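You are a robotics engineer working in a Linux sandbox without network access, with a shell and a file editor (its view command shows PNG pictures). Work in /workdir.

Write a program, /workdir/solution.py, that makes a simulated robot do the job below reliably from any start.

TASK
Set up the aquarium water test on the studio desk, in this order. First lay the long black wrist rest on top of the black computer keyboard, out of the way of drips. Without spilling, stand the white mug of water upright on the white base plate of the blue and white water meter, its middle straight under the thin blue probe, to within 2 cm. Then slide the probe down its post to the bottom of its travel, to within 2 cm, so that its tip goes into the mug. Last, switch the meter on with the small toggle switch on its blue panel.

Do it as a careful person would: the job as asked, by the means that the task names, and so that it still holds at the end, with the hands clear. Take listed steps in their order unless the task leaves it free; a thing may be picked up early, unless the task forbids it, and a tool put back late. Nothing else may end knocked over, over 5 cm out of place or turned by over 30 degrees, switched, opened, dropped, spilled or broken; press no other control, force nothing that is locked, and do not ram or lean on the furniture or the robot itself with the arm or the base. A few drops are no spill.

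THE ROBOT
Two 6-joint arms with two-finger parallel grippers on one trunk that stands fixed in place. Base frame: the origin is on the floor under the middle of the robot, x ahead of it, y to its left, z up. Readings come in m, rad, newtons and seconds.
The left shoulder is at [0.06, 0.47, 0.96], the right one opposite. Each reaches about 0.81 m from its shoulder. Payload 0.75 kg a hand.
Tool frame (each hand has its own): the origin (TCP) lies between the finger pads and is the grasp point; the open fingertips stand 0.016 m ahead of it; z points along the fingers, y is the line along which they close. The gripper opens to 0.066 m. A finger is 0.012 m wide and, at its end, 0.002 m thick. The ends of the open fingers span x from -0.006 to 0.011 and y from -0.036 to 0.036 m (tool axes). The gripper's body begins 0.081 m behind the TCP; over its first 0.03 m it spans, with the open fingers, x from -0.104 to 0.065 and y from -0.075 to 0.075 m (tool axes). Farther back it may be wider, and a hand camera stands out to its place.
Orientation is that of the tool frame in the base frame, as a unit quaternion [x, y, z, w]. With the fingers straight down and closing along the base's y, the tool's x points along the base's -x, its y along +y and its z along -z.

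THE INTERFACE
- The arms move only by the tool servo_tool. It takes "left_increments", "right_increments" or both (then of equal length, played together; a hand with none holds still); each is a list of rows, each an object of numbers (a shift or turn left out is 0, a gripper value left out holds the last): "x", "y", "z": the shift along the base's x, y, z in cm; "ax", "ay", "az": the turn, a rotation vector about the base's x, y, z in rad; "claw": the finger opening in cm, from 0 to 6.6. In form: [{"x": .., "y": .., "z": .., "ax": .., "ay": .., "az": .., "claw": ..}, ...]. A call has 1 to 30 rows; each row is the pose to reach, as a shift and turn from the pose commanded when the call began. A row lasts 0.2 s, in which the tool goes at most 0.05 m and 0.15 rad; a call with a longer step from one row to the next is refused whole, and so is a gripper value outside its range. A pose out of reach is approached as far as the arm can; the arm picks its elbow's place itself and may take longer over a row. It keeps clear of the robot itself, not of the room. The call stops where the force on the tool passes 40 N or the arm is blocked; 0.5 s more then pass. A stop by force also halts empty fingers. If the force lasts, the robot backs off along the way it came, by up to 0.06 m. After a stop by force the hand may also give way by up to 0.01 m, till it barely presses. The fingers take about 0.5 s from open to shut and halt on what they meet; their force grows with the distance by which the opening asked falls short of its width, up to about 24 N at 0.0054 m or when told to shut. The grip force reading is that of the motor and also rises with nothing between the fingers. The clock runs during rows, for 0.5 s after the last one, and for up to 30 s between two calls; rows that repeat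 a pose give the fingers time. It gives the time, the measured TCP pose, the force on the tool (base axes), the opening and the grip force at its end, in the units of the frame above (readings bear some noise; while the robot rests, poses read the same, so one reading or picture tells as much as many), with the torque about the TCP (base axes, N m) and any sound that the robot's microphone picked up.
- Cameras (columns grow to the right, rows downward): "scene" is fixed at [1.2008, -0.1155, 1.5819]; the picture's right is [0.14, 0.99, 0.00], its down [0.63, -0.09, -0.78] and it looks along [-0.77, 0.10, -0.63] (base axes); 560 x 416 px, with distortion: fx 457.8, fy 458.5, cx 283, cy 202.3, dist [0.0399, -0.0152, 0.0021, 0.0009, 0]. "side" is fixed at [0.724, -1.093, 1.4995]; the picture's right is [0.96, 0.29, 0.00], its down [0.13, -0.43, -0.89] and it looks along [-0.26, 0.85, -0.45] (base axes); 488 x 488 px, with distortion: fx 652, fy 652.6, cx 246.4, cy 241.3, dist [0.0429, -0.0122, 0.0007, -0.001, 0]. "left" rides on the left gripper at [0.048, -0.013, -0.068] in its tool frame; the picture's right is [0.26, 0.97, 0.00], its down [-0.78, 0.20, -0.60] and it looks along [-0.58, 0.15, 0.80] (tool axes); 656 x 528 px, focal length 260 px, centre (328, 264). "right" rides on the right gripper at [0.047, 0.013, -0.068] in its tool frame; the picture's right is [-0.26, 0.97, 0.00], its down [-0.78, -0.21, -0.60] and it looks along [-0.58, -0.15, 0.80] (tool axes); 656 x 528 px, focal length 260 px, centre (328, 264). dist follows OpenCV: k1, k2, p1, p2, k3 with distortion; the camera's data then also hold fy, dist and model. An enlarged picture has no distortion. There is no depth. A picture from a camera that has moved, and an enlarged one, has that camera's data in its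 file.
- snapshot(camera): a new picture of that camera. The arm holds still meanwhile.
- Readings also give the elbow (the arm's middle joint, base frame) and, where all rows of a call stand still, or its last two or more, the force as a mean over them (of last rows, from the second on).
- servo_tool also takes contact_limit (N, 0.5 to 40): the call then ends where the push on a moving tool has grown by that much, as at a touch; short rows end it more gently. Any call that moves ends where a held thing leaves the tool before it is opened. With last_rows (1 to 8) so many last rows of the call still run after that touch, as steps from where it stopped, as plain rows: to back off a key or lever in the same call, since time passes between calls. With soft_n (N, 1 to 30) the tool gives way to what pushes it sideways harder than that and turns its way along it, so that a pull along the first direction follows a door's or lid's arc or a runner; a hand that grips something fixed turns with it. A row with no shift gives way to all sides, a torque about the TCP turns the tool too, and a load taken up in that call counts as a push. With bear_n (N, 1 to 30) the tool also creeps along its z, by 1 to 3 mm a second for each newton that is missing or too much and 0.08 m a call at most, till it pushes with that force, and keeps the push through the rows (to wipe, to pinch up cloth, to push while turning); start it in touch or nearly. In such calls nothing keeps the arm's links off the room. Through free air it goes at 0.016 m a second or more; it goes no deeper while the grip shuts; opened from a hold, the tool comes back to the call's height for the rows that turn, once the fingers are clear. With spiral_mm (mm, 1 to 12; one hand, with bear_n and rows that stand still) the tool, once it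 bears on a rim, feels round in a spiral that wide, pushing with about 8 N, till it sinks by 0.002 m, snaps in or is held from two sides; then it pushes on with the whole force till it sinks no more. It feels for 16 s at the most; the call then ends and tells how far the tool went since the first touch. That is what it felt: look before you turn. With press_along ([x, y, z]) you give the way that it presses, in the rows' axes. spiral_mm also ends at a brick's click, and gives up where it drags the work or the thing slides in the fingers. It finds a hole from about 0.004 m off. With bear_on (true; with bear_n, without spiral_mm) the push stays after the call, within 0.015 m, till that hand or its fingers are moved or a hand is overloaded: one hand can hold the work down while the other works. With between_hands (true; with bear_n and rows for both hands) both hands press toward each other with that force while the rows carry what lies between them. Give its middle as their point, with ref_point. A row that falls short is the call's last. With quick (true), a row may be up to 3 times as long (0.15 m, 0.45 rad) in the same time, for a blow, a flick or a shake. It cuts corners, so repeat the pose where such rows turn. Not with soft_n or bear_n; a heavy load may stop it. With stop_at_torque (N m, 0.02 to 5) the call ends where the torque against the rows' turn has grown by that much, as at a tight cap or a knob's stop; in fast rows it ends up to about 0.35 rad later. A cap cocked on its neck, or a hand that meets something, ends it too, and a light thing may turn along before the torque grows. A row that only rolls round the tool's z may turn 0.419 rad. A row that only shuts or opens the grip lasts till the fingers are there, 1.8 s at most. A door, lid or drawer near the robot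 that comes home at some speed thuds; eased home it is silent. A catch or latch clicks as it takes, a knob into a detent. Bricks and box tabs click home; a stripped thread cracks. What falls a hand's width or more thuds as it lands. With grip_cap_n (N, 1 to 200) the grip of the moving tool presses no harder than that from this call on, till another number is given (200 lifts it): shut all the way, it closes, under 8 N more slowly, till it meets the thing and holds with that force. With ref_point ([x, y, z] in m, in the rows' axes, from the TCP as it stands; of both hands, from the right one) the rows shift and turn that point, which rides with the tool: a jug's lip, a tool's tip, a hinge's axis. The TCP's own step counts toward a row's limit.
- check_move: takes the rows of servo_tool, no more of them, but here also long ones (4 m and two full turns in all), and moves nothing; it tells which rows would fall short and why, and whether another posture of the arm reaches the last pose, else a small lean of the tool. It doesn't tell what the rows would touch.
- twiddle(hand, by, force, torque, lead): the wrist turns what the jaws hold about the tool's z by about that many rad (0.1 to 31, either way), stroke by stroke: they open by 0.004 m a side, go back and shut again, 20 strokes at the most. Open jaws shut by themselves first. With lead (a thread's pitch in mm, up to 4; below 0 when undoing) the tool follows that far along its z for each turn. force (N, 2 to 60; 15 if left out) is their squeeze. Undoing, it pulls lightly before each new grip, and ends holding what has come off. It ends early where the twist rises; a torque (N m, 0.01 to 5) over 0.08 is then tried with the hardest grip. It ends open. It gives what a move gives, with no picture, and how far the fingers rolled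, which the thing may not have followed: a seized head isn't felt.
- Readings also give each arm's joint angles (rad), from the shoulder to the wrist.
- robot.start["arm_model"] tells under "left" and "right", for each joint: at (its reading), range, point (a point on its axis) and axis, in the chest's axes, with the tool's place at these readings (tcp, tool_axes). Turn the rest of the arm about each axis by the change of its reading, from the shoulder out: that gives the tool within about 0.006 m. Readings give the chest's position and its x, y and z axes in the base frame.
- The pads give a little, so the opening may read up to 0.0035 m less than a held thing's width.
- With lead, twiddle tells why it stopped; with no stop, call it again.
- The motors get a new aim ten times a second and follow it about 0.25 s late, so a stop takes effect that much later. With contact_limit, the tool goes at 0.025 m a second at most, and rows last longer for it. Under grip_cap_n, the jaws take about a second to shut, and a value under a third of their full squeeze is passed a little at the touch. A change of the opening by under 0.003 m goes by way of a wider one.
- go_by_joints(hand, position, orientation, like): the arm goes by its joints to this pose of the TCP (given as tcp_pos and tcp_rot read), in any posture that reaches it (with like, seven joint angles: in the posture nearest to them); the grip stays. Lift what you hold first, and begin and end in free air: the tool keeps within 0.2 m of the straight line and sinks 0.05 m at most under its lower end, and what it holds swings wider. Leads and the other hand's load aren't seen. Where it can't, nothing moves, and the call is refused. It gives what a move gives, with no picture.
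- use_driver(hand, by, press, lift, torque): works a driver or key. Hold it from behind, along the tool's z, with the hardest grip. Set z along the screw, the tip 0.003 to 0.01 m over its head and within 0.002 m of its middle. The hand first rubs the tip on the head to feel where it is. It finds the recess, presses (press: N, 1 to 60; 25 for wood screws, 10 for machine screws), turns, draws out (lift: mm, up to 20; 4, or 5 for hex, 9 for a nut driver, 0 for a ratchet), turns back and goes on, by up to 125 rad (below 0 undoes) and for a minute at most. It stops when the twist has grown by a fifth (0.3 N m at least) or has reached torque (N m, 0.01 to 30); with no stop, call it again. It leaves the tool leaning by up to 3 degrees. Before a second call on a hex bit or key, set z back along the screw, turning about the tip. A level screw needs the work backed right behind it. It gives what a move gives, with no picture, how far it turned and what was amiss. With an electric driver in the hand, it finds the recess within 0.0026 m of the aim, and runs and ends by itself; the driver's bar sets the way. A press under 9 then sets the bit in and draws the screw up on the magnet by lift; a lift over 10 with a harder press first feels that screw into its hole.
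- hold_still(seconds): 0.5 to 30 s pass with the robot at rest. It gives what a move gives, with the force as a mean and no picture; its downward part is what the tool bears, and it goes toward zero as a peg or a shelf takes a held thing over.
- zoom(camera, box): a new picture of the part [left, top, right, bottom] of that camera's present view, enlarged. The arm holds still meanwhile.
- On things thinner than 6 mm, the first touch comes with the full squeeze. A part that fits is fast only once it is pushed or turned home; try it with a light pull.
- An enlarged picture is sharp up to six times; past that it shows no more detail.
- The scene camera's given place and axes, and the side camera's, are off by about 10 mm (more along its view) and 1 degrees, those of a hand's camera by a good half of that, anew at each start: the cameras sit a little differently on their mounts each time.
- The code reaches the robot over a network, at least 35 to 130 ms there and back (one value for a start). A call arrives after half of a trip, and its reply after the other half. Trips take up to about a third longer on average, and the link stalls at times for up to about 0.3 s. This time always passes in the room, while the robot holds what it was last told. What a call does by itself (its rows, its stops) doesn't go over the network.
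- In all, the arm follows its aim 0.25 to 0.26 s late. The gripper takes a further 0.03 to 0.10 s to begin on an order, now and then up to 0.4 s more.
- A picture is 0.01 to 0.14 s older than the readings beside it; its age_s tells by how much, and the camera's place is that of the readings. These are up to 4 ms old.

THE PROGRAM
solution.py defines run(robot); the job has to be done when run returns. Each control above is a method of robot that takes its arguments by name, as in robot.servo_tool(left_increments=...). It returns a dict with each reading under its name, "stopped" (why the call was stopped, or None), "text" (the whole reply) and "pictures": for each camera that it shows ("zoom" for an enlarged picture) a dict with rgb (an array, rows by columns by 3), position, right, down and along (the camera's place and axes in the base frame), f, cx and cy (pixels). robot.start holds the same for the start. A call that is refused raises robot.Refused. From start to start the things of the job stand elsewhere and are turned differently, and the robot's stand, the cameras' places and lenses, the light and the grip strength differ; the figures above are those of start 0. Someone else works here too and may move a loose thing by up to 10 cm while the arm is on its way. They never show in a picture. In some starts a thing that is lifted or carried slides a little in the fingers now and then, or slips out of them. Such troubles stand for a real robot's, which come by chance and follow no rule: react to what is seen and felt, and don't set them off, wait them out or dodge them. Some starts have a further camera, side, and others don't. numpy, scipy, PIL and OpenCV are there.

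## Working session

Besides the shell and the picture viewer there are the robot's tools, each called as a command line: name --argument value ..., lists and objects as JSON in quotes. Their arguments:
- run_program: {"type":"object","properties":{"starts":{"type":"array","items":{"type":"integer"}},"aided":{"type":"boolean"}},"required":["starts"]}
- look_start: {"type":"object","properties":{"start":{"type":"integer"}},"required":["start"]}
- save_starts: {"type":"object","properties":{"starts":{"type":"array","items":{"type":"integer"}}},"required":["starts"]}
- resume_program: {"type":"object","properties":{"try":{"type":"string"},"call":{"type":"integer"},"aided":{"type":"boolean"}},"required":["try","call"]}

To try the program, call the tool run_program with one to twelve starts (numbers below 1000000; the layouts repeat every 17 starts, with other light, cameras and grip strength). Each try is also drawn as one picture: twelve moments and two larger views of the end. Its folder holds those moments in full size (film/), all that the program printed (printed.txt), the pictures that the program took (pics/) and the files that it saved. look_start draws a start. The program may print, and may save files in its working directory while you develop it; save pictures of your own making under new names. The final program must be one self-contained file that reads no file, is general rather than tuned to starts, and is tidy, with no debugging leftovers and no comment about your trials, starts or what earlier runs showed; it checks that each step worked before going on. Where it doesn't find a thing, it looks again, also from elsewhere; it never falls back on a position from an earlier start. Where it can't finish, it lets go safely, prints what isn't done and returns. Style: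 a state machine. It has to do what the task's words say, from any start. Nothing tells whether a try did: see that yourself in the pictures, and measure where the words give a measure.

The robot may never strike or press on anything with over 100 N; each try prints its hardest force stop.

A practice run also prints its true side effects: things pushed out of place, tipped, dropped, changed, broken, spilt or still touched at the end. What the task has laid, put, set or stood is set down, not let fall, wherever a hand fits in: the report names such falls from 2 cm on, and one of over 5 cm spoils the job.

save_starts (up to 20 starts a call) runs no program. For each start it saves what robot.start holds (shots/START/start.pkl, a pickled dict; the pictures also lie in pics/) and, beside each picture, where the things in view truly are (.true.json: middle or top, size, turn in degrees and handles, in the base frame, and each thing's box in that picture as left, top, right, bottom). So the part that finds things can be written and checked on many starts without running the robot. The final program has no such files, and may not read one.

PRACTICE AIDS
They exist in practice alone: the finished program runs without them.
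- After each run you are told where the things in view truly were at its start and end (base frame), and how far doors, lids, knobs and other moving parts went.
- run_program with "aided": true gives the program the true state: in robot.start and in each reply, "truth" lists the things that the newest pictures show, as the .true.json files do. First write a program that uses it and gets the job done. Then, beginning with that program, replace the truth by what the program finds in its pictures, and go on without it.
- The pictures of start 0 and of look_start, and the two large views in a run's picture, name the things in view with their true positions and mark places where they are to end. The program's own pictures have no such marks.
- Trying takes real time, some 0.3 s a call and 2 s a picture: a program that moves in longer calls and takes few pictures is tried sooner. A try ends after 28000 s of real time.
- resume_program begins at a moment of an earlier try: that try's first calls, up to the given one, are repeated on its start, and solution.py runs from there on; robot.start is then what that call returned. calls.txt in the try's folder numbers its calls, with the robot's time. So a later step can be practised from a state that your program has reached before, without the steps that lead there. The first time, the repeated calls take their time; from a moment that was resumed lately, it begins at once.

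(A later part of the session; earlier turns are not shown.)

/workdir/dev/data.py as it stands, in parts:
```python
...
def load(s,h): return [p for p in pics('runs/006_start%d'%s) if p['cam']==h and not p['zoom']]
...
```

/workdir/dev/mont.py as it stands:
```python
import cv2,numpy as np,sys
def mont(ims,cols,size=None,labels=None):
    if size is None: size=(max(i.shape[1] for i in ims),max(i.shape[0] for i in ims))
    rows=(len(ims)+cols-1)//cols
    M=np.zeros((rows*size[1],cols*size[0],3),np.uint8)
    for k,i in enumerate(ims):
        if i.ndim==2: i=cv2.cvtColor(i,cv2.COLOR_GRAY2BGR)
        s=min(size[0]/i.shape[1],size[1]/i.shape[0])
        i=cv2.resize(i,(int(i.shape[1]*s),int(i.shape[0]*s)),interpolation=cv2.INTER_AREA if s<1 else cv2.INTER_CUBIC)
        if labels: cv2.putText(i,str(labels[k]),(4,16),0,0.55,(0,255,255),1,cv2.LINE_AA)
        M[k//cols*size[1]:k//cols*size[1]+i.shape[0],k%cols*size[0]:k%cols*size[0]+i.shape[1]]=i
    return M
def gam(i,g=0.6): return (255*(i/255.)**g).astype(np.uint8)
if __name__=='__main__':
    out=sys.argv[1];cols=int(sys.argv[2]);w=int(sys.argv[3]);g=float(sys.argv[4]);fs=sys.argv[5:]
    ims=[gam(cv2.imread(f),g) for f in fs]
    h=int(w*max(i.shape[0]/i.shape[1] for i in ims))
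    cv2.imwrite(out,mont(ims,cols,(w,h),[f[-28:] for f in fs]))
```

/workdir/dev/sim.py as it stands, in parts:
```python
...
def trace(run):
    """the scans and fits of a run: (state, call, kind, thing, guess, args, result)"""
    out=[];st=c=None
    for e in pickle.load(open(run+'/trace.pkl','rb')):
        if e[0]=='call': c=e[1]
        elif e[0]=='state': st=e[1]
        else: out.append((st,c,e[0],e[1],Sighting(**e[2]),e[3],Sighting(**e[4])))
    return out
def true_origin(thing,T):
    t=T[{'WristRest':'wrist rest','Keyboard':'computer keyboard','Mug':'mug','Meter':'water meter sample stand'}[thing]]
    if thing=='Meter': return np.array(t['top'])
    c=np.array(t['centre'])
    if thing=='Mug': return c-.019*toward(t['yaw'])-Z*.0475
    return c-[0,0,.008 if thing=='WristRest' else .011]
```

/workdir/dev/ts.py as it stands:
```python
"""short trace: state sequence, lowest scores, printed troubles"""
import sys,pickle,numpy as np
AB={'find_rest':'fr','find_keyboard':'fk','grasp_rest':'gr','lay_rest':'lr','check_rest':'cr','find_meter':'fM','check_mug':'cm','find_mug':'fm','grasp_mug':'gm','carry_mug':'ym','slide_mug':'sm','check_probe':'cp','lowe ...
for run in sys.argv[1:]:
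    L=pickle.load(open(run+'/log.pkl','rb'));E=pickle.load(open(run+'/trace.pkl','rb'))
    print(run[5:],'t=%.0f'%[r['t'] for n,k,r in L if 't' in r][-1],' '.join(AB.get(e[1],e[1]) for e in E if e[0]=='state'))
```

run_program --starts '[10,15,17,18,19,21,22,24]' --aided true

```text
start 10: the program ran to its end; ended at 181 s after 114 calls; force stops 0; side effects: none; picture: runs/011_start10/film.png
truly, at the start (base frame, m): wrist rest middle [0.435, 0.402, 0.798], turned 89.0 degrees; computer keyboard middle [0.575, 0.322, 0.801], turned -89.0 degrees; mug middle [0.389, -0.065, 0.837], turned -90.0 degrees; water meter sample stand top [0.52, -0.246, 0.802], turned -90.0 degrees; water meter probe middle [0.548, -0.246, 1.03], slid to 0.0011 (shut 0.0, open 0.103); water meter power switch middle [0.499, -0.336, 0.854], turned to -0.0 degrees (shut 0.0, open 50.0); water meter read button middle [0.505, -0.383, 0.845], slid to -0.0 (shut 0.0, open 0.002); computer keyboard space bar key middle [0.519, 0.396, 0.806], slid to -0.0 (shut 0.0, open 0.002); stage piano a sharp one key middle [0.327, 0.462, 0.736], turned to -0.0 degrees (shut 0.0, open 3.0); stage piano g sharp one key middle [0.327, 0.488, 0.736], turned to -0.0 degrees (shut 0.0, open 3.0); stage piano f sharp one key middle [0.327, 0.515, 0.736], turned to -0.0 degrees (shut 0.0, open 3.0); computer keyboard z key middle [0.539, 0.504, 0.806], slid to -0.0 (shut 0.0, open 0.002); stage piano c sharp two key middle [0.327, 0.42, 0.736], turned to -0.0 degrees (shut 0.0, open 3.0); stage piano c sharp six key middle [0.327, -0.241, 0.736], turned to -0.0 degrees (shut 0.0, open 3.0); stage piano a sharp five key middle [0.327, -0.199, 0.736], turned to -0.0 degrees (shut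 0.0, open 3.0); stage piano a one key middle [0.29, 0.476, 0.728], turned to -0.0 degrees (shut 0.0, open 3.0)
truly, at the end (base frame, m): wrist rest middle [0.576, 0.327, 0.815], turned 92.0 degrees; computer keyboard middle [0.575, 0.322, 0.801], turned -89.0 degrees; mug middle [0.526, -0.249, 0.849], turned -126.0 degrees; water meter sample stand top [0.52, -0.246, 0.802], turned -90.0 degrees; water meter probe middle [0.548, -0.246, 1.03], slid to 0.0013 (shut 0.0, open 0.103); water meter power switch middle [0.499, -0.336, 0.854], turned to -0.0 degrees (shut 0.0, open 50.0); stage piano f sharp five key middle [0.327, -0.146, 0.736], turned to -0.0 degrees (shut 0.0, open 3.0); stage piano g sharp five key middle [0.327, -0.173, 0.736], turned to -0.0 degrees (shut 0.0, open 3.0); stage piano d sharp five key middle [0.327, -0.104, 0.736], turned to -0.0 degrees (shut 0.0, open 3.0); stage piano a sharp five key middle [0.327, -0.199, 0.736], turned to -0.0 degrees (shut 0.0, open 3.0); stage piano c sharp five key middle [0.327, -0.076, 0.736], turned to -0.0 degrees (shut 0.0, open 3.0); stage piano f five key middle [0.29, -0.135, 0.728], turned to -0.0 degrees (shut 0.0, open 3.0); stage piano g five key middle [0.289, -0.16, 0.728], turned to -0.0 degrees (shut 0.0, open 3.0); stage piano e five key middle [0.291, -0.116, 0.728], turned to -0.0 degrees (shut 0.0, open 3.0); stage piano a five key middle [0.289, -0.185, 0.728], turned to -0.0 degrees (shut 0.0, open 3.0); computer keyboard space bar key middle [0.519, 0.396, 0.806], slid to -0.0 (shut 0.0, open 0.002)
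truly, parts that move: water meter probe slides from 0 (shut) to 103 (open) mm: 1.1 at the start, 1.1 to 1.3 on the way, 1.3 at the end; water meter power switch turns from 0 (shut) to 50 (open) degrees: -0 at the start, -0 to -0 on the way, -0 at the end; water meter read button slides from 0 (shut) to 2 (open) mm: -0 at the start, -0 to -0 on the way, -0 at the end; computer keyboard space bar key slides from 0 (shut) to 2 (open) mm: -0 at the start, -0 to -0 on the way, -0 at the end; stage piano a sharp one key turns from 0 (shut) to 3 (open) degrees: -0 at the start, -0 to -0 on the way, -0 at the end; stage piano g sharp one key turns from 0 (shut) to 3 (open) degrees: -0 at the start, -0 to -0 on the way, -0 at the end; stage piano f sharp one key turns from 0 (shut) to 3 (open) degrees: -0 at the start, -0 to -0 on the way, -0 at the end; computer keyboard z key slides from 0 (shut) to 2 (open) mm: -0 at the start, -0 to -0 on the way, -0 at the end
slide_mug: the mug cannot be pushed to its place
slide_mug: the mug cannot be pushed to its place
slide_mug: the mug cannot be pushed to its place
slide_mug: the mug cannot be pushed to its place
Not done: standing the mug under the probe; lowering the probe; switching the meter on

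start 15: the program ran to its end; ended at 207 s after 133 calls; force stops 0; side effects: none; picture: runs/011_start15/film.png
truly, at the start (base frame, m): wrist rest middle [0.463, 0.34, 0.798], turned 84.0 degrees; computer keyboard middle [0.625, 0.272, 0.801], turned -89.0 degrees; mug middle [0.446, -0.136, 0.837], turned -90.0 degrees; water meter sample stand top [0.57, -0.296, 0.802], turned -90.0 degrees; water meter probe middle [0.598, -0.296, 1.03], slid to 0.0011 (shut 0.0, open 0.103); water meter power switch middle [0.549, -0.386, 0.854], turned to -0.0 degrees (shut 0.0, open 50.0); stage piano f sharp one key middle [0.377, 0.465, 0.736], turned to -0.0 degrees (shut 0.0, open 3.0); stage piano d sharp one key middle [0.377, 0.507, 0.736], turned to -0.0 degrees (shut 0.0, open 3.0); stage piano g sharp one key middle [0.377, 0.438, 0.736], turned to -0.0 degrees (shut 0.0, open 3.0); stage piano f one key middle [0.34, 0.476, 0.728], turned to -0.0 degrees (shut 0.0, open 3.0); stage piano g one key middle [0.34, 0.451, 0.728], turned to -0.0 degrees (shut 0.0, open 3.0); stage piano e one key middle [0.341, 0.495, 0.728], turned to -0.0 degrees (shut 0.0, open 3.0); stage piano a sharp one key middle [0.377, 0.412, 0.736], turned to -0.0 degrees (shut 0.0, open 3.0); stage piano c sharp one key middle [0.377, 0.535, 0.736], turned to -0.0 degrees (shut 0.0, open 3.0); stage piano a one key middle [0.34, 0.426, 0.728], turned to -0.0 degrees (shut 0.0, open 3.0); stage piano d one key middle [0.342, 0.521, 0.728], turned to -0.0 degrees (shut 0.0, open 3.0)
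truly, at the end (base frame, m): wrist rest middle [0.622, 0.267, 0.814], turned 90.0 degrees; computer keyboard middle [0.625, 0.272, 0.801], turned -89.0 degrees; mug middle [0.553, -0.291, 0.849], turned -177.0 degrees; water meter sample stand top [0.567, -0.298, 0.802], turned -89.0 degrees; water meter probe middle [0.595, -0.298, 0.928], slid to 0.103 (shut 0.0, open 0.103); water meter power switch middle [0.559, -0.388, 0.854], turned to 50.0 degrees (shut 0.0, open 50.0); stage piano d sharp five key middle [0.377, -0.154, 0.736], turned to -0.0 degrees (shut 0.0, open 3.0); stage piano c sharp five key middle [0.377, -0.126, 0.736], turned to -0.0 degrees (shut 0.0, open 3.0); stage piano d five key middle [0.342, -0.14, 0.728], turned to -0.0 degrees (shut 0.0, open 3.0); stage piano e five key middle [0.341, -0.166, 0.728], turned to -0.0 degrees (shut 0.0, open 3.0); stage piano f sharp five key middle [0.377, -0.196, 0.736], turned to -0.0 degrees (shut 0.0, open 3.0); stage piano f five key middle [0.34, -0.185, 0.728], turned to -0.0 degrees (shut 0.0, open 3.0); stage piano c five key middle [0.341, -0.114, 0.728], turned to -0.0 degrees (shut 0.0, open 3.0); stage piano a sharp four key middle [0.377, -0.084, 0.736], turned to -0.0 degrees (shut 0.0, open 3.0); stage piano b four key middle [0.34, -0.095, 0.728], turned to -0.0 degrees (shut 0.0, open 3.0); stage piano g five key middle [0.339, -0.21, 0.728], turned to -0.0 degrees (shut 0.0, open 3.0)
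truly, parts that move: water meter probe slides from 0 (shut) to 103 (open) mm: 1.1 at the start, 1.1 to 103 on the way, 103 at the end; water meter power switch turns from 0 (shut) to 50 (open) degrees: -0 at the start, -0 to 50 on the way, 50 at the end; stage piano f sharp one key turns from 0 (shut) to 3 (open) degrees: -0 at the start, -0 to -0 on the way, -0 at the end; stage piano d sharp one key turns from 0 (shut) to 3 (open) degrees: -0 at the start, -0 to -0 on the way, -0 at the end; stage piano g sharp one key turns from 0 (shut) to 3 (open) degrees: -0 at the start, -0 to -0 on the way, -0 at the end; stage piano f one key turns from 0 (shut) to 3 (open) degrees: -0 at the start, -0 to -0 on the way, -0 at the end; stage piano g one key turns from 0 (shut) to 3 (open) degrees: -0 at the start, -0 to -0 on the way, -0 at the end; stage piano e one key turns from 0 (shut) to 3 (open) degrees: -0 at the start, -0 to -0 on the way, -0 at the end
   [24] None heard: click, click, click, click
carry_mug: the mug is not where it was
carry_mug: the mug slides in the fingers
   [126] None heard: click
The job is done.

start 17: the program ran to its end; ended at 205 s after 127 calls; force stops 0; side effects: none; picture: runs/011_start17/film.png
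truly, at the start (base frame, m): wrist rest middle [0.469, 0.352, 0.798], turned -93.0 degrees; computer keyboard middle [0.625, 0.272, 0.801], turned -89.0 degrees; mug middle [0.469, -0.145, 0.837], turned -90.0 degrees; water meter sample stand top [0.57, -0.296, 0.802], turned -90.0 degrees; water meter probe middle [0.598, -0.296, 1.03], slid to 0.0011 (shut 0.0, open 0.103); water meter power switch middle [0.549, -0.386, 0.854], turned to -0.0 degrees (shut 0.0, open 50.0); stage piano f sharp one key middle [0.377, 0.465, 0.736], turned to -0.0 degrees (shut 0.0, open 3.0); stage piano g sharp one key middle [0.377, 0.438, 0.736], turned to -0.0 degrees (shut 0.0, open 3.0); stage piano d sharp one key middle [0.377, 0.507, 0.736], turned to -0.0 degrees (shut 0.0, open 3.0); stage piano f sharp five key middle [0.377, -0.196, 0.736], turned to -0.0 degrees (shut 0.0, open 3.0); stage piano f one key middle [0.34, 0.476, 0.728], turned to -0.0 degrees (shut 0.0, open 3.0); stage piano g one key middle [0.34, 0.451, 0.728], turned to -0.0 degrees (shut 0.0, open 3.0); stage piano e one key middle [0.341, 0.495, 0.728], turned to -0.0 degrees (shut 0.0, open 3.0); stage piano g sharp five key middle [0.377, -0.223, 0.736], turned to -0.0 degrees (shut 0.0, open 3.0); stage piano d sharp five key middle [0.377, -0.154, 0.736], turned to -0.0 degrees (shut 0.0, open 3.0); stage piano a sharp one key middle [0.377, 0.412, 0.736], turned to -0.0 degrees (shut 0.0, open 3.0)
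truly, at the end (base frame, m): wrist rest middle [0.62, 0.271, 0.815], turned -89.0 degrees; computer keyboard middle [0.625, 0.272, 0.801], turned -89.0 degrees; mug middle [0.56, -0.298, 0.849], turned -176.0 degrees; water meter sample stand top [0.568, -0.297, 0.802], turned -90.0 degrees; water meter probe middle [0.596, -0.297, 0.928], slid to 0.103 (shut 0.0, open 0.103); water meter power switch middle [0.56, -0.387, 0.854], turned to 50.0 degrees (shut 0.0, open 50.0); stage piano d sharp five key middle [0.377, -0.154, 0.736], turned to -0.0 degrees (shut 0.0, open 3.0); stage piano c sharp five key middle [0.377, -0.126, 0.736], turned to -0.0 degrees (shut 0.0, open 3.0); stage piano d five key middle [0.342, -0.14, 0.728], turned to -0.0 degrees (shut 0.0, open 3.0); stage piano e five key middle [0.341, -0.166, 0.728], turned to -0.0 degrees (shut 0.0, open 3.0); stage piano f sharp five key middle [0.377, -0.196, 0.736], turned to -0.0 degrees (shut 0.0, open 3.0); stage piano c five key middle [0.341, -0.114, 0.728], turned to -0.0 degrees (shut 0.0, open 3.0); stage piano a sharp four key middle [0.377, -0.084, 0.736], turned to -0.0 degrees (shut 0.0, open 3.0); stage piano f five key middle [0.34, -0.185, 0.728], turned to -0.0 degrees (shut 0.0, open 3.0); stage piano b four key middle [0.34, -0.095, 0.728], turned to -0.0 degrees (shut 0.0, open 3.0); stage piano g sharp five key middle [0.377, -0.223, 0.736], turned to -0.0 degrees (shut 0.0, open 3.0)
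truly, parts that move: water meter probe slides from 0 (shut) to 103 (open) mm: 1.1 at the start, 1.1 to 103 on the way, 103 at the end; water meter power switch turns from 0 (shut) to 50 (open) degrees: -0 at the start, -0 to 50 on the way, 50 at the end; stage piano f sharp one key turns from 0 (shut) to 3 (open) degrees: -0 at the start, -0 to -0 on the way, -0 at the end; stage piano g sharp one key turns from 0 (shut) to 3 (open) degrees: -0 at the start, -0 to -0 on the way, -0 at the end; stage piano d sharp one key turns from 0 (shut) to 3 (open) degrees: -0 at the start, -0 to -0 on the way, -0 at the end; stage piano f sharp five key turns from 0 (shut) to 3 (open) degrees: -0 at the start, -0 to -0 on the way, -0 at the end; stage piano f one key turns from 0 (shut) to 3 (open) degrees: -0 at the start, -0 to -0 on the way, -0 at the end; stage piano g one key turns from 0 (shut) to 3 (open) degrees: -0 at the start, -0 to -0 on the way, -0 at the end
carry_mug: the mug slides in the fingers
   [120] None heard: click
The job is done.

start 18: the program ran to its end; ended at 155 s after 94 calls; force stops 0; side effects: none; picture: runs/011_start18/film.png
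truly, at the start (base frame, m): wrist rest middle [0.43, 0.35, 0.798], turned -93.0 degrees; computer keyboard middle [0.575, 0.372, 0.801], turned -89.0 degrees; mug middle [0.376, -0.199, 0.837], turned -90.0 degrees; water meter sample stand top [0.52, -0.196, 0.802], turned -90.0 degrees; water meter probe middle [0.548, -0.196, 1.03], slid to 0.0011 (shut 0.0, open 0.103); water meter power switch middle [0.5, -0.286, 0.854], turned to -0.0 degrees (shut 0.0, open 50.0); water meter read button middle [0.505, -0.333, 0.845], slid to -0.0 (shut 0.0, open 0.002); computer keyboard space bar key middle [0.519, 0.446, 0.806], slid to -0.0 (shut 0.0, open 0.002); stage piano c sharp two key middle [0.327, 0.47, 0.736], turned to -0.0 degrees (shut 0.0, open 3.0); stage piano d sharp two key middle [0.327, 0.442, 0.736], turned to -0.0 degrees (shut 0.0, open 3.0); stage piano a sharp one key middle [0.327, 0.512, 0.736], turned to -0.0 degrees (shut 0.0, open 3.0); stage piano c sharp six key middle [0.327, -0.191, 0.736], turned to -0.0 degrees (shut 0.0, open 3.0); stage piano d sharp six key middle [0.327, -0.219, 0.736], turned to -0.0 degrees (shut 0.0, open 3.0); stage piano f sharp two key middle [0.327, 0.4, 0.736], turned to -0.0 degrees (shut 0.0, open 3.0); stage piano g sharp one key middle [0.327, 0.538, 0.736], turned to -0.0 degrees (shut 0.0, open 3.0); stage piano d two key middle [0.292, 0.456, 0.728], turned to -0.0 degrees (shut 0.0, open 3.0)
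truly, at the end (base frame, m): wrist rest middle [0.574, 0.367, 0.814], turned -88.0 degrees; computer keyboard middle [0.575, 0.372, 0.801], turned -89.0 degrees; mug middle [0.515, -0.215, 0.849], turned -137.0 degrees; water meter sample stand top [0.519, -0.197, 0.802], turned -90.0 degrees; water meter probe middle [0.546, -0.197, 0.928], slid to 0.103 (shut 0.0, open 0.103); water meter power switch middle [0.51, -0.288, 0.854], turned to 49.9 degrees (shut 0.0, open 50.0); water meter read button middle [0.505, -0.335, 0.845], slid to -0.0 (shut 0.0, open 0.002); stage piano a sharp five key middle [0.327, -0.149, 0.736], turned to -0.0 degrees (shut 0.0, open 3.0); stage piano g sharp five key middle [0.327, -0.122, 0.736], turned to -0.0 degrees (shut 0.0, open 3.0); stage piano c sharp six key middle [0.327, -0.191, 0.736], turned to -0.0 degrees (shut 0.0, open 3.0); stage piano f sharp five key middle [0.327, -0.096, 0.736], turned to -0.0 degrees (shut 0.0, open 3.0); stage piano d sharp six key middle [0.327, -0.219, 0.736], turned to -0.0 degrees (shut 0.0, open 3.0); stage piano b five key middle [0.29, -0.16, 0.728], turned to -0.0 degrees (shut 0.0, open 3.0); stage piano a five key middle [0.289, -0.135, 0.728], turned to -0.0 degrees (shut 0.0, open 3.0); stage piano c six key middle [0.291, -0.179, 0.728], turned to -0.0 degrees (shut 0.0, open 3.0); stage piano g five key middle [0.289, -0.11, 0.728], turned to -0.0 degrees (shut 0.0, open 3.0)
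truly, parts that move: water meter probe slides from 0 (shut) to 103 (open) mm: 1.1 at the start, 1.1 to 103 on the way, 103 at the end; water meter power switch turns from 0 (shut) to 50 (open) degrees: -0 at the start, -0 to 49.9 on the way, 49.9 at the end; water meter read button slides from 0 (shut) to 2 (open) mm: -0 at the start, -0 to -0 on the way, -0 at the end; computer keyboard space bar key slides from 0 (shut) to 2 (open) mm: -0 at the start, -0 to -0 on the way, -0 at the end; stage piano c sharp two key turns from 0 (shut) to 3 (open) degrees: -0 at the start, -0 to -0 on the way, -0 at the end; stage piano d sharp two key turns from 0 (shut) to 3 (open) degrees: -0 at the start, -0 to -0 on the way, -0 at the end; stage piano a sharp one key turns from 0 (shut) to 3 (open) degrees: -0 at the start, -0 to -0 on the way, -0 at the end; stage piano c sharp six key turns from 0 (shut) to 3 (open) degrees: -0 at the start, -0 to -0 on the way, -0 at the end
   [87] None heard: click
The job is done.

start 19: the program ran to its end; ended at 176 s after 106 calls; force stops 0; side effects: none; picture: runs/011_start19/film.png
truly, at the start (base frame, m): wrist rest middle [0.372, 0.239, 0.798], turned 94.0 degrees; computer keyboard middle [0.553, 0.251, 0.801], turned -85.0 degrees; mug middle [0.39, -0.195, 0.837], turned -90.0 degrees; water meter sample stand top [0.52, -0.296, 0.802], turned -90.0 degrees; water meter probe middle [0.548, -0.296, 1.03], slid to 0.0011 (shut 0.0, open 0.103); water meter power switch middle [0.499, -0.386, 0.854], turned to -0.0 degrees (shut 0.0, open 50.0); computer keyboard z key middle [0.506, 0.431, 0.806], slid to -0.0 (shut 0.0, open 0.002); computer keyboard s key middle [0.529, 0.415, 0.806],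 slid to -0.0 (shut 0.0, open 0.002); stage piano f sharp one key middle [0.327, 0.465, 0.736], turned to -0.0 degrees (shut 0.0, open 3.0); stage piano g sharp one key middle [0.327, 0.438, 0.736], turned to -0.0 degrees (shut 0.0, open 3.0); stage piano d sharp one key middle [0.327, 0.507, 0.736], turned to -0.0 degrees (shut 0.0, open 3.0); computer keyboard space bar key middle [0.492, 0.321, 0.806], slid to -0.0 (shut 0.0, open 0.002); stage piano a sharp one key middle [0.327, 0.412, 0.736], turned to -0.0 degrees (shut 0.0, open 3.0); stage piano g sharp five key middle [0.327, -0.223, 0.736], turned to -0.0 degrees (shut 0.0, open 3.0); stage piano c sharp one key middle [0.327, 0.535, 0.736], turned to -0.0 degrees (shut 0.0, open 3.0); stage piano f sharp five key middle [0.327, -0.196, 0.736], turned to -0.0 degrees (shut 0.0, open 3.0)
truly, at the end (base frame, m): wrist rest middle [0.551, 0.247, 0.814], turned 94.0 degrees; computer keyboard middle [0.553, 0.251, 0.801], turned -85.0 degrees; mug middle [0.517, -0.297, 0.849], turned -130.0 degrees; water meter sample stand top [0.519, -0.297, 0.802], turned -90.0 degrees; water meter probe middle [0.547, -0.296, 0.928], slid to 0.103 (shut 0.0, open 0.103); water meter power switch middle [0.51, -0.387, 0.854], turned to 50.0 degrees (shut 0.0, open 50.0); stage piano d sharp five key middle [0.327, -0.154, 0.736], turned to -0.0 degrees (shut 0.0, open 3.0); stage piano c sharp five key middle [0.327, -0.126, 0.736], turned to -0.0 degrees (shut 0.0, open 3.0); stage piano f sharp five key middle [0.327, -0.196, 0.736], turned to -0.0 degrees (shut 0.0, open 3.0); stage piano a sharp four key middle [0.327, -0.084, 0.736], turned to -0.0 degrees (shut 0.0, open 3.0); computer keyboard z key middle [0.506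, 0.431, 0.806], slid to -0.0 (shut 0.0, open 0.002); stage piano d five key middle [0.292, -0.14, 0.728], turned to -0.0 degrees (shut 0.0, open 3.0); stage piano e five key middle [0.291, -0.166, 0.728], turned to -0.0 degrees (shut 0.0, open 3.0); stage piano g sharp five key middle [0.327, -0.223, 0.736], turned to -0.0 degrees (shut 0.0, open 3.0); stage piano c five key middle [0.291, -0.114, 0.728], turned to -0.0 degrees (shut 0.0, open 3.0); stage piano g sharp four key middle [0.327, -0.057, 0.736], turned to -0.0 degrees (shut 0.0, open 3.0)
truly, parts that move: water meter probe slides from 0 (shut) to 103 (open) mm: 1.1 at the start, 1.1 to 103 on the way, 103 at the end; water meter power switch turns from 0 (shut) to 50 (open) degrees: -0 at the start, -0 to 50 on the way, 50 at the end; computer keyboard z key slides from 0 (shut) to 2 (open) mm: -0 at the start, -0 to -0 on the way, -0 at the end; computer keyboard s key slides from 0 (shut) to 2 (open) mm: -0 at the start, -0 to -0 on the way, -0 at the end; stage piano f sharp one key turns from 0 (shut) to 3 (open) degrees: -0 at the start, -0 to -0 on the way, -0 at the end; stage piano g sharp one key turns from 0 (shut) to 3 (open) degrees: -0 at the start, -0 to -0 on the way, -0 at the end; stage piano d sharp one key turns from 0 (shut) to 3 (open) degrees: -0 at the start, -0 to -0 on the way, -0 at the end; computer keyboard space bar key slides from 0 (shut) to 2 (open) mm: -0 at the start, -0 to -0 on the way, -0 at the end
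   [99] None heard: click
The job is done.

start 21: the program ran to its end; ended at 156 s after 96 calls; force stops 0; side effects: none; picture: runs/011_start21/film.png
truly, at the start (base frame, m): wrist rest middle [0.42, 0.36, 0.798], turned -87.0 degrees; computer keyboard middle [0.575, 0.322, 0.801], turned -89.0 degrees; mug middle [0.398, -0.026, 0.837], turned -90.0 degrees; water meter sample stand top [0.52, -0.246, 0.802], turned -90.0 degrees; water meter probe middle [0.548, -0.246, 1.03], slid to 0.0011 (shut 0.0, open 0.103); water meter power switch middle [0.5, -0.336, 0.854], turned to -0.0 degrees (shut 0.0, open 50.0); computer keyboard space bar key middle [0.519, 0.396, 0.806], slid to -0.0 (shut 0.0, open 0.002); water meter read button middle [0.505, -0.383, 0.845], slid to -0.0 (shut 0.0, open 0.002); stage piano a sharp one key middle [0.327, 0.462, 0.736], turned to -0.0 degrees (shut 0.0, open 3.0); stage piano g sharp one key middle [0.327, 0.488, 0.736], turned to -0.0 degrees (shut 0.0, open 3.0); computer keyboard z key middle [0.539, 0.504, 0.806], slid to -0.0 (shut 0.0, open 0.002); stage piano f sharp one key middle [0.327, 0.515, 0.736], turned to -0.0 degrees (shut 0.0, open 3.0); stage piano c sharp two key middle [0.327, 0.42, 0.736], turned to -0.0 degrees (shut 0.0, open 3.0); stage piano c sharp six key middle [0.327, -0.241, 0.736], turned to -0.0 degrees (shut 0.0, open 3.0); stage piano a one key middle [0.289, 0.476, 0.728], turned to -0.0 degrees (shut 0.0, open 3.0); stage piano d sharp two key middle [0.327, 0.392, 0.736], turned to -0.0 degrees (shut 0.0, open 3.0)
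truly, at the end (base frame, m): wrist rest middle [0.576, 0.315, 0.814], turned -88.0 degrees; computer keyboard middle [0.575, 0.322, 0.801], turned -89.0 degrees; mug middle [0.513, -0.25, 0.849], turned -135.0 degrees; water meter sample stand top [0.518, -0.248, 0.802], turned -89.0 degrees; water meter probe middle [0.546, -0.248, 0.928], slid to 0.103 (shut 0.0, open 0.103); water meter power switch middle [0.51, -0.338, 0.854], turned to 50.0 degrees (shut 0.0, open 50.0); stage piano f sharp five key middle [0.327, -0.146, 0.736], turned to -0.0 degrees (shut 0.0, open 3.0); stage piano g sharp five key middle [0.327, -0.172, 0.736], turned to -0.0 degrees (shut 0.0, open 3.0); stage piano a sharp five key middle [0.327, -0.199, 0.736], turned to -0.0 degrees (shut 0.0, open 3.0); stage piano d sharp five key middle [0.327, -0.104, 0.736], turned to -0.0 degrees (shut 0.0, open 3.0); stage piano g five key middle [0.289, -0.16, 0.728], turned to -0.0 degrees (shut 0.0, open 3.0); stage piano c sharp five key middle [0.327, -0.076, 0.736], turned to -0.0 degrees (shut 0.0, open 3.0); stage piano f five key middle [0.29, -0.135, 0.728], turned to -0.0 degrees (shut 0.0, open 3.0); stage piano a five key middle [0.289, -0.185, 0.728], turned to -0.0 degrees (shut 0.0, open 3.0); stage piano e five key middle [0.291, -0.116, 0.728], turned to -0.0 degrees (shut 0.0, open 3.0); stage piano c sharp six key middle [0.327, -0.241, 0.736], turned to -0.0 degrees (shut 0.0, open 3.0)
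truly, parts that move: water meter probe slides from 0 (shut) to 103 (open) mm: 1.1 at the start, 1.1 to 103 on the way, 103 at the end; water meter power switch turns from 0 (shut) to 50 (open) degrees: -0 at the start, -0 to 50 on the way, 50 at the end; computer keyboard space bar key slides from 0 (shut) to 2 (open) mm: -0 at the start, -0 to -0 on the way, -0 at the end; water meter read button slides from 0 (shut) to 2 (open) mm: -0 at the start, -0 to -0 on the way, -0 at the end; stage piano a sharp one key turns from 0 (shut) to 3 (open) degrees: -0 at the start, -0 to -0 on the way, -0 at the end; stage piano g sharp one key turns from 0 (shut) to 3 (open) degrees: -0 at the start, -0 to -0 on the way, -0 at the end; computer keyboard z key slides from 0 (shut) to 2 (open) mm: -0 at the start, -0 to -0 on the way, -0 at the end; stage piano f sharp one key turns from 0 (shut) to 3 (open) degrees: -0 at the start, -0 to -0 on the way, -0 at the end
   [89] None heard: click
The job is done.

start 22: the program ran to its end; ended at 176 s after 106 calls; force stops 0; side effects: none; picture: runs/011_start22/film.png
truly, at the start (base frame, m): wrist rest middle [0.388, 0.35, 0.798], turned 103.0 degrees; computer keyboard middle [0.575, 0.322, 0.801], turned -89.0 degrees; mug middle [0.376, -0.142, 0.837], turned -90.0 degrees; water meter sample stand top [0.52, -0.246, 0.802], turned -90.0 degrees; water meter probe middle [0.548, -0.246, 1.03], slid to 0.0011 (shut 0.0, open 0.103); water meter power switch middle [0.499, -0.336, 0.854], turned to -0.0 degrees (shut 0.0, open 50.0); computer keyboard space bar key middle [0.519, 0.396, 0.806], slid to -0.0 (shut 0.0, open 0.002); water meter read button middle [0.505, -0.383, 0.845], slid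 to -0.0 (shut 0.0, open 0.002); stage piano a sharp one key middle [0.327, 0.462, 0.736], turned to -0.0 degrees (shut 0.0, open 3.0); stage piano g sharp one key middle [0.327, 0.488, 0.736], turned to -0.0 degrees (shut 0.0, open 3.0); stage piano f sharp one key middle [0.327, 0.515, 0.736], turned to -0.0 degrees (shut 0.0, open 3.0); computer keyboard z key middle [0.539, 0.504, 0.806], slid to -0.0 (shut 0.0, open 0.002); stage piano c sharp two key middle [0.327, 0.42, 0.736], turned to -0.0 degrees (shut 0.0, open 3.0); stage piano a sharp five key middle [0.327, -0.199, 0.736], turned to -0.0 degrees (shut 0.0, open 3.0); stage piano g sharp five key middle [0.327, -0.173, 0.736], turned to -0.0 degrees (shut 0.0, open 3.0); stage piano c sharp six key middle [0.327, -0.241, 0.736], turned to -0.0 degrees (shut 0.0, open 3.0)
truly, at the end (base frame, m): wrist rest middle [0.574, 0.319, 0.814], turned 92.0 degrees; computer keyboard middle [0.575, 0.322, 0.801], turned -89.0 degrees; mug middle [0.512, -0.248, 0.849], turned -132.0 degrees; water meter sample stand top [0.518, -0.248, 0.802], turned -89.0 degrees; water meter probe middle [0.546, -0.247, 0.928], slid to 0.103 (shut 0.0, open 0.103); water meter power switch middle [0.509, -0.338, 0.854], turned to 50.0 degrees (shut 0.0, open 50.0); stage piano f sharp five key middle [0.327, -0.146, 0.736], turned to -0.0 degrees (shut 0.0, open 3.0); stage piano g sharp five key middle [0.327, -0.173, 0.736], turned to -0.0 degrees (shut 0.0, open 3.0); stage piano d sharp five key middle [0.327, -0.104, 0.736], turned to -0.0 degrees (shut 0.0, open 3.0); stage piano a sharp five key middle [0.327, -0.199, 0.736], turned to -0.0 degrees (shut 0.0, open 3.0); stage piano c sharp five key middle [0.327,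 -0.076, 0.736], turned to -0.0 degrees (shut 0.0, open 3.0); stage piano g five key middle [0.289, -0.16, 0.728], turned to -0.0 degrees (shut 0.0, open 3.0); stage piano f five key middle [0.29, -0.135, 0.728], turned to -0.0 degrees (shut 0.0, open 3.0); stage piano e five key middle [0.291, -0.116, 0.728], turned to -0.0 degrees (shut 0.0, open 3.0); stage piano a five key middle [0.289, -0.185, 0.728], turned to -0.0 degrees (shut 0.0, open 3.0); stage piano c sharp six key middle [0.327, -0.241, 0.736], turned to -0.0 degrees (shut 0.0, open 3.0)
truly, parts that move: water meter probe slides from 0 (shut) to 103 (open) mm: 1.1 at the start, 1.1 to 103 on the way, 103 at the end; water meter power switch turns from 0 (shut) to 50 (open) degrees: -0 at the start, -0 to 50 on the way, 50 at the end; computer keyboard space bar key slides from 0 (shut) to 2 (open) mm: -0 at the start, -0 to -0 on the way, -0 at the end; water meter read button slides from 0 (shut) to 2 (open) mm: -0 at the start, -0 to -0 on the way, -0 at the end; stage piano a sharp one key turns from 0 (shut) to 3 (open) degrees: -0 at the start, -0 to -0 on the way, -0 at the end; stage piano g sharp one key turns from 0 (shut) to 3 (open) degrees: -0 at the start, -0 to -0 on the way, -0 at the end; stage piano f sharp one key turns from 0 (shut) to 3 (open) degrees: -0 at the start, -0 to -0 on the way, -0 at the end; computer keyboard z key slides from 0 (shut) to 2 (open) mm: -0 at the start, -0 to -0 on the way, -0 at the end
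   [99] None heard: click
The job is done.

start 24: the program ran to its end; ended at 223 s after 126 calls; force stops 0; side effects: none; picture: runs/011_start24/film.png
truly, at the start (base frame, m): wrist rest middle [0.451, 0.251, 0.798], turned -81.0 degrees; computer keyboard middle [0.625, 0.272, 0.801], turned -89.0 degrees; mug middle [0.423, -0.211, 0.837], turned -90.0 degrees; water meter sample stand top [0.57, -0.296, 0.802], turned -90.0 degrees; water meter probe middle [0.598, -0.296, 1.03], slid to 0.0011 (shut 0.0, open 0.103); water meter power switch middle [0.55, -0.386, 0.854], turned to -0.0 degrees (shut 0.0, open 50.0); stage piano f sharp one key middle [0.377, 0.465, 0.736], turned to -0.0 degrees (shut 0.0, open 3.0); stage piano g sharp one key middle [0.377, 0.438, 0.736], turned to -0.0 degrees (shut 0.0, open 3.0); stage piano d sharp one key middle [0.377, 0.507, 0.736], turned to -0.0 degrees (shut 0.0, open 3.0); stage piano f one key middle [0.34, 0.476, 0.728], turned to -0.0 degrees (shut 0.0, open 3.0); stage piano g one key middle [0.339, 0.451, 0.728], turned to -0.0 degrees (shut 0.0, open 3.0); stage piano e one key middle [0.341, 0.495, 0.728], turned to -0.0 degrees (shut 0.0, open 3.0); stage piano a sharp one key middle [0.377, 0.412, 0.736], turned to -0.0 degrees (shut 0.0, open 3.0); stage piano a one key middle [0.339, 0.426, 0.728], turned to -0.0 degrees (shut 0.0, open 3.0); stage piano c sharp one key middle [0.377, 0.535, 0.736], turned to -0.0 degrees (shut 0.0, open 3.0); stage piano d one key middle [0.342, 0.521, 0.728], turned to -0.0 degrees (shut 0.0, open 3.0)
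truly, at the end (base frame, m): wrist rest middle [0.624, 0.276, 0.815], turned -89.0 degrees; computer keyboard middle [0.625, 0.272, 0.801], turned -89.0 degrees; mug middle [0.592, -0.308, 0.849], turned -103.0 degrees; water meter sample stand top [0.57, -0.3, 0.802], turned -90.0 degrees; water meter probe middle [0.598, -0.3, 1.029], slid to 0.0015 (shut 0.0, open 0.103); water meter power switch middle [0.55, -0.39, 0.854], turned to -0.0 degrees (shut 0.0, open 50.0); stage piano d sharp five key middle [0.377, -0.154, 0.736], turned to -0.0 degrees (shut 0.0, open 3.0); stage piano c sharp five key middle [0.377, -0.126, 0.736], turned to -0.0 degrees (shut 0.0, open 3.0); stage piano d five key middle [0.342, -0.14, 0.728], turned to -0.0 degrees (shut 0.0, open 3.0); stage piano e five key middle [0.341, -0.166, 0.728], turned to -0.0 degrees (shut 0.0, open 3.0); stage piano f sharp five key middle [0.377, -0.196, 0.736], turned to -0.0 degrees (shut 0.0, open 3.0); stage piano f five key middle [0.34, -0.185, 0.728], turned to -0.0 degrees (shut 0.0, open 3.0); stage piano c five key middle [0.341, -0.114, 0.728], turned to -0.0 degrees (shut 0.0, open 3.0); stage piano a sharp four key middle [0.377, -0.084, 0.736], turned to -0.0 degrees (shut 0.0, open 3.0); stage piano b four key middle [0.34, -0.095, 0.728], turned to -0.0 degrees (shut 0.0, open 3.0); stage piano g sharp five key middle [0.377, -0.222, 0.736], turned to -0.0 degrees (shut 0.0, open 3.0)
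truly, parts that move: water meter probe slides from 0 (shut) to 103 (open) mm: 1.1 at the start, 1.1 to 1.5 on the way, 1.5 at the end; water meter power switch turns from 0 (shut) to 50 (open) degrees: -0 at the start, -0 to -0 on the way, -0 at the end; stage piano f sharp one key turns from 0 (shut) to 3 (open) degrees: -0 at the start, -0 to -0 on the way, -0 at the end; stage piano g sharp one key turns from 0 (shut) to 3 (open) degrees: -0 at the start, -0 to -0 on the way, -0 at the end; stage piano d sharp one key turns from 0 (shut) to 3 (open) degrees: -0 at the start, -0 to -0 on the way, -0 at the end; stage piano f one key turns from 0 (shut) to 3 (open) degrees: -0 at the start, -0 to -0 on the way, -0 at the end; stage piano g one key turns from 0 (shut) to 3 (open) degrees: -0 at the start, -0 to -0 on the way, -0 at the end; stage piano e one key turns from 0 (shut) to 3 (open) degrees: -0 at the start, -0 to -0 on the way, -0 at the end
Not done: standing the mug under the probe; lowering the probe; switching the meter on
```

```bash
cd /workdir && python dev/ts.py runs/011*; cat > dev/an35.py <<'EOF'
"""mug in the meter's frame after each call in the mug states"""
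from sim import *
def mugtrace(run,states=('carry_mug','slide_mug','grasp_mug','recover')):
    L=pickle.load(open(run+'/log.pkl','rb'));T={t['name']:t for t in L[0][2]['truth']};st=None;print('==',run)
    for e in pickle.load(open(run+'/trace.pkl','rb')):
        if e[0]=='state': st=e[1]
        elif e[0]=='call':
            n,k,r=L[e[1]]
            for t in r.get('truth',[]): T[t['name']]=t
            if st in states and 'right_tcp_pos' in r and 'water meter sample stand' in T and 'mug' in T:
                M=true_origin('Meter',T);m=true_origin('Mug',T);fresh='mug' in [t['name'] for t in r.get('truth',[])]
                print(e[1],st[:5],n[:4],'tcp',(1e3*(r['right_tcp_pos']-M)).round().astype(int),'w%.1f'%(1e3*r['right_gripper_width']),('mug %s %.0f'%((1e3*(m-M)).round().astype(int),T['mug']['yaw'])) if fresh else '', 'F',np.round(r['right_contact_force']).astype(int))
if __name__=='__main__':
    for run in sys.argv[2:]: mugtrace(run,sys.argv[1].split(','))
EOF
python dev/an35.py slide_mug runs/011_start10 runs/011_start24 runs/011_start18; python dev/tr.py runs/011_start10 runs/011_start24 | grep -A0 -E "check_mug|==" | cut -c1-150
```

```text
011_start10 t=181 fr fk gr lr cr fM cm fm gm ym cm sm cm sm cm sm REC fM cm sm cm sm REC fM cm sm REC fM cm sm REC fM end
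011_start15 t=207 fr fk gr lr cr fM cm fm gm ym REC fM cm fm gm ym REC fM cm sm cm cp lp cp cs fs cs end
011_start17 t=205 fr fk gr lr cr fM cm fm gm ym REC fM cm fm gm ym cm sm cm cp lp cp cs fs cs end
011_start18 t=155 fr fk gr lr cr fM cm fm gm ym cm sm cm cp lp cp cs fs cs end
011_start19 t=176 fr fk gr lr cr fM cm fm gm ym cm sm cm sm cm cp lp cp cs fs cs end
011_start21 t=156 fr fk gr lr cr fM cm fm gm ym cm sm cm cp lp cp cs fs cs end
011_start22 t=176 fr fk gr lr cr fM cm fm gm ym cm sm cm sm cm cp lp cp cs fs cs end
011_start24 t=223 fr fk gr lr cr fM cm fm gm ym cm sm cm sm cm sm cm sm cm sm cm sm cm sm end
== runs/011_start10
64 slide serv tcp [-105   79  135] w39.8 mug [-38  40  -1] -138 F [2 2 4]
65 slide serv tcp [-95  71  28] w39.8 mug [-38  40  -1] -138 F [-3 -3  4]
66 slide serv tcp [-92  78  29] w39.8 mug [-38  40  -1] -138 F [-6 -9  2]
67 slide serv tcp [-97  71  23] w39.8 mug [-38  40  -1] -138 F [-4 -5  2]
68 slide serv tcp [-33  38  30] w40.0 mug [14 20 -1] -127 F [-11  -8   2]
69 slide serv tcp [-37  30  26] w40.0 mug [16 15 -1] -126 F [11 13 -7]
70 slide serv tcp [-53  44  71] w40.1 mug [16 15 -1] -126 F [ 1 -1 -9]
73 slide serv tcp [-29  72 137] w40.0 mug [16 15 -1] -126 F [-17 -16  -3]
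74 slide serv tcp [-25  63  23] w40.0 mug [16 15 -1] -126 F [-2 -2  4]
75 slide serv tcp [-22  66  28] w40.0 mug [16 15 -1] -126 F [-13 -14   2]
76 slide serv tcp [-16  51  23] w40.0 mug [16 15 -1] -126 F [17 17 -6]
77 slide serv tcp [-15  53  29] w40.0 mug [17 14 -1] -126 F [ 5  6 -8]
78 slide serv tcp [-16  50  27] w39.9 mug [17 14 -1] -126 F [16 18 -4]
79 slide serv tcp [-23  72  70] w39.9 mug [17 13 -1] -126 F [ 0  0 -7]
88 slide serv tcp [-29  71 133] w39.7 mug [17 13 -1] -126 F [-16 -17  -3]
89 slide serv tcp [-24  63  25] w39.7 mug [17 13 -1] -126 F [2 3 5]
90 slide serv tcp [-22  64  27] w39.7 mug [17 13 -1] -126 F [-16 -14   1]
91 slide serv tcp [-16  49  22] w39.7 mug [17 13 -1] -126 F [17 17 -6]
92 slide serv tcp [-15  49  24] w40.1 mug [17 13 -1] -126 F [13 14 -6]
93 slide serv tcp [-22  71  70] w39.9 mug [17 12 -1] -126 F [ 1  0 -8]
== runs/011_start24
61 slide serv tcp [-90 104 152] w39.8 mug [-38  50  -1] -84 F [-12 -15  -3]
62 slide serv tcp [-83  95  36] w39.8 mug [-38  50  -1] -84 F [2 4 6]
63 slide serv tcp [-80  97  37] w39.8 mug [-38  50  -1] -84 F [-13 -12   2]
64 slide serv tcp [-22  49  35] w40.6 mug [ 9 12  0] -94 F [-16  -4   4]
65 slide serv tcp [-20  39  33] w40.6 mug [13  6  6] -94 F [2 9 3]
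66 slide serv tcp [-18  41  37] w40.2 mug [17  6  6] -96 F [-4  1 -8]
67 slide serv tcp [-35  56  73] w40.0 mug [ 9 12 -1] -91 F [  1  -1 -10]
70 slide serv tcp [-26  84 150] w40.2 mug [ 9 12 -1] -91 F [-20 -17  -3]
71 slide serv tcp [-26  73  34] w40.2 mug [ 9 12 -1] -91 F [3 3 5]
72 slide serv tcp [-22  74  36] w40.2 mug [ 9 12 -1] -91 F [-14 -11   2]
73 slide serv tcp [-8 56 31] w40.3 mug [14 12 -1] -94 F [17 17 -5]
74 slide serv tcp [-9 55 31] w40.4 mug [16 12  0] -95 F [13 16 -8]
75 slide serv tcp [-5 54 37] w40.4 mug [20 12  0] -98 F [ 1  7 -8]
76 slide serv tcp [-17  72  75] w40.0 mug [19 12 -1] -98 F [ 1  0 -8]
79 slide serv tcp [-19  76 149] w39.8 mug [19 12 -1] -98 F [-22 -18  -4]
80 slide serv tcp [-17  69  36] w39.8 mug [19 12 -1] -98 F [1 2 6]
81 slide serv tcp [-13  72  36] w39.8 mug [19 12 -1] -98 F [-20 -16   2]
82 slide serv tcp [-4 56 30] w40.2 mug [19 12 -1] -98 F [19 17 -4]
83 slide serv tcp [ 2 56 40] w40.2 mug [24 11 -1] -101 F [-7 -2 -6]
84 slide serv tcp [-2 54 32] w40.2 mug [25 11  0] -101 F [20 18 -6]
85 slide serv tcp [-15  76  73] w40.2 mug [25 11 -1] -101 F [ 5  4 -7]
88 slide serv tcp [-14  81 145] w40.0 mug [25 11 -1] -101 F [-22 -17  -3]
89 slide serv tcp [-13  72  34] w40.0 mug [25 11 -1] -101 F [1 2 5]
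90 slide serv tcp [-7 76 37] w40.0 mug [25 11 -1] -101 F [-20 -16   2]
91 slide serv tcp [ 4 59 32] w40.0 mug [25 11 -1] -101 F [18 15 -4]
92 slide serv tcp [ 3 57 32] w40.0 mug [25 11 -1] -101 F [22 16 -8]
93 slide serv tcp [ 4 59 37] w40.0 mug [25 11 -1] -101 F [-1  0 -8]
94 slide serv tcp [-10  86  77] w40.0 mug [25 11 -1] -101 F [-1 -2 -8]
97 slide serv tcp [-17  77 149] w39.9 mug [25 11 -1] -101 F [-22 -18  -3]
98 slide serv tcp [-9 69 35] w39.9 mug [25 11 -1] -101 F [1 2 4]
99 slide serv tcp [-5 72 38] w39.9 mug [25 11 -1] -101 F [-18 -16   2]
100 slide serv tcp [-10  71  31] w39.9 mug [25 11 -1] -101 F [-4 -4  4]
101 slide serv tcp [ 5 60 38] w40.1 mug [25 11 -1] -102 F [ 0  4 -6]
102 slide serv tcp [ 2 55 32] w39.9 mug [25 11 -1] -102 F [21 17 -5]
103 slide serv tcp [ 6 58 43] w40.2 mug [26 11 -1] -103 F [-9 -4 -5]
104 slide serv tcp [-8 81 76] w39.9 mug [26 11 -1] -103 F [ 0 -1 -8]
107 slide serv tcp [-14  81 145] w40.0 mug [26 11 -1] -103 F [-23 -18  -3]
108 slide serv tcp [-9 72 35] w40.0 mug [26 11 -1] -103 F [3 3 6]
109 slide serv tcp [-6 75 36] w40.0 mug [26 11 -1] -103 F [-20 -16   2]
110 slide serv tcp [ 2 59 32] w40.0 mug [26 11 -1] -103 F [-1  0 -6]
111 slide serv tcp [ 6 61 38] w40.0 mug [26 11 -1] -103 F [ 2  3 -5]
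112 slide serv tcp [ 5 59 36] w40.0 mug [26 11 -1] -103 F [20 13 -5]
113 slide serv tcp [-10  85  73] w40.0 mug [26 11 -1] -103 F [ 0 -1 -7]
116 slide serv tcp [-14  77 152] w40.1 mug [26 11 -1] -103 F [-17 -13  -1]
117 slide serv tcp [-10  71  32] w40.1 mug [26 11 -1] -103 F [-2  0  4]
118 slide serv tcp [-4 73 39] w40.1 mug [26 11 -1] -103 F [-21 -15   2]
119 slide serv tcp [-5 72 36] w40.1 mug [26 11 -1] -103 F [3 2 4]
120 slide serv tcp [ 4 56 32] w40.1 mug [26 11 -1] -103 F [22 18 -5]
121 slide serv tcp [ 5 57 34] w40.1 mug [26 11 -1] -103 F [24 17 -6]
122 slide serv tcp [-9 84 74] w40.1 mug [26 11 -1] -103 F [ 1  0 -9]
== runs/011_start18
58 slide serv tcp [-95  96 154] w39.7 mug [-40  42  -1] -137 F [ -8 -15   0]
59 slide serv tcp [-89  85  37] w39.7 mug [-40  42  -1] -137 F [1 6 5]
60 slide serv tcp [-86  90  38] w39.7 mug [-40  42  -1] -137 F [-12 -19   2]
61 slide serv tcp [-30  38  34] w39.8 mug [ 5 -1 -1] -138 F [10 16 -6]
62 slide serv tcp [-25  36  36] w39.7 mug [10 -4 -1] -137 F [ 8 12 -6]
63 slide serv tcp [-45  53  78] w39.6 mug [10 -4 -1] -137 F [ 2  0 -8]
== runs/011_start10 t= 180.9
--
check_mug: #35 sMe 0.34 fMe 0.94/173(-9,-7,-4) fMe 0.93/172(-9,-7,-4) sMu 0.14 fMu 0.19/22(134,-281,8)
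--
check_mug: #63 sMe 0.36 fMe 0.89/170(-3,-5,-2) fMe 0.89/170(-3,-5,-2) sMu 0.57 fMu 0.85/102(-3,-4,-2)
--
check_mug: #72 sMe 0.33 fMe 0.89/162(-9,-6,-4) fMe 0.90/163(-9,-6,-4) sMu 0.53 fMu 0.87/104(-8,-7,-3)
--
check_mug: #81 sMe 0.37 fMe 0.94/181(-4,-4,-2) fMe 0.94/181(-4,-4,-2) sMu 0.51 fMu 0.88/106(-4,-4,-1)
--
check_mug: #87 sMe 0.33 fMe 0.86/161(-8,-7,-5) fMe 0.84/157(-8,-7,-5) sMu 0.51 fMu 0.82/99(-9,-7,-3)
--
check_mug: #95 sMe 0.36 fMe 0.94/181(-3,-4,-2) fMe 0.94/180(-3,-4,-2) sMu 0.52 fMu 0.87/104(-3,-4,-1)
--
check_mug: #101 sMe 0.35 fMe 0.88/167(-8,-8,-4) fMe 0.88/166(-8,-8,-4) sMu 0.53 fMu 0.90/108(-8,-8,-3)
--
check_mug: #108 sMe 0.37 fMe 0.95/182(-3,-4,-3) fMe 0.95/182(-3,-4,-3) sMu 0.52 fMu 0.90/108(-3,-5,-2)
--
== runs/011_start24 t= 223.1
--
check_mug: #35 sMe 0.33 fMe 0.91/148(7,9,4) fMe 0.92/149(7,9,4) sMu 0.14 fMu 0.24/23(161,-167,18)
--
check_mug: #60 sMe 0.35 fMe 0.89/166(7,5,6) fMe 0.89/165(7,5,6) sMu 0.59 fMu 0.82/99(4,2,6)
--
check_mug: #69 sMe 0.33 fMe 0.84/134(7,8,4) fMe 0.84/135(7,8,4) sMu 0.52 fMu 0.88/106(6,9,5)
--
check_mug: #78 sMe 0.37 fMe 0.88/166(7,6,5) fMe 0.88/166(7,6,5) sMu 0.54 fMu 0.88/105(5,6,6)
--
check_mug: #87 sMe 0.33 fMe 0.81/130(7,8,5) fMe 0.81/130(7,8,5) sMu 0.54 fMu 0.85/102(4,10,6)
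--
check_mug: #96 sMe 0.37 fMe 0.87/164(7,6,5) fMe 0.87/164(7,6,5) sMu 0.54 fMu 0.85/102(5,7,6)
--
check_mug: #106 sMe 0.33 fMe 0.81/130(7,9,5) fMe 0.80/129(7,9,5) sMu 0.54 fMu 0.88/105(4,10,6)
--
check_mug: #115 sMe 0.36 fMe 0.88/166(7,6,6) fMe 0.88/165(7,6,6) sMu 0.54 fMu 0.85/102(5,7,7)
```

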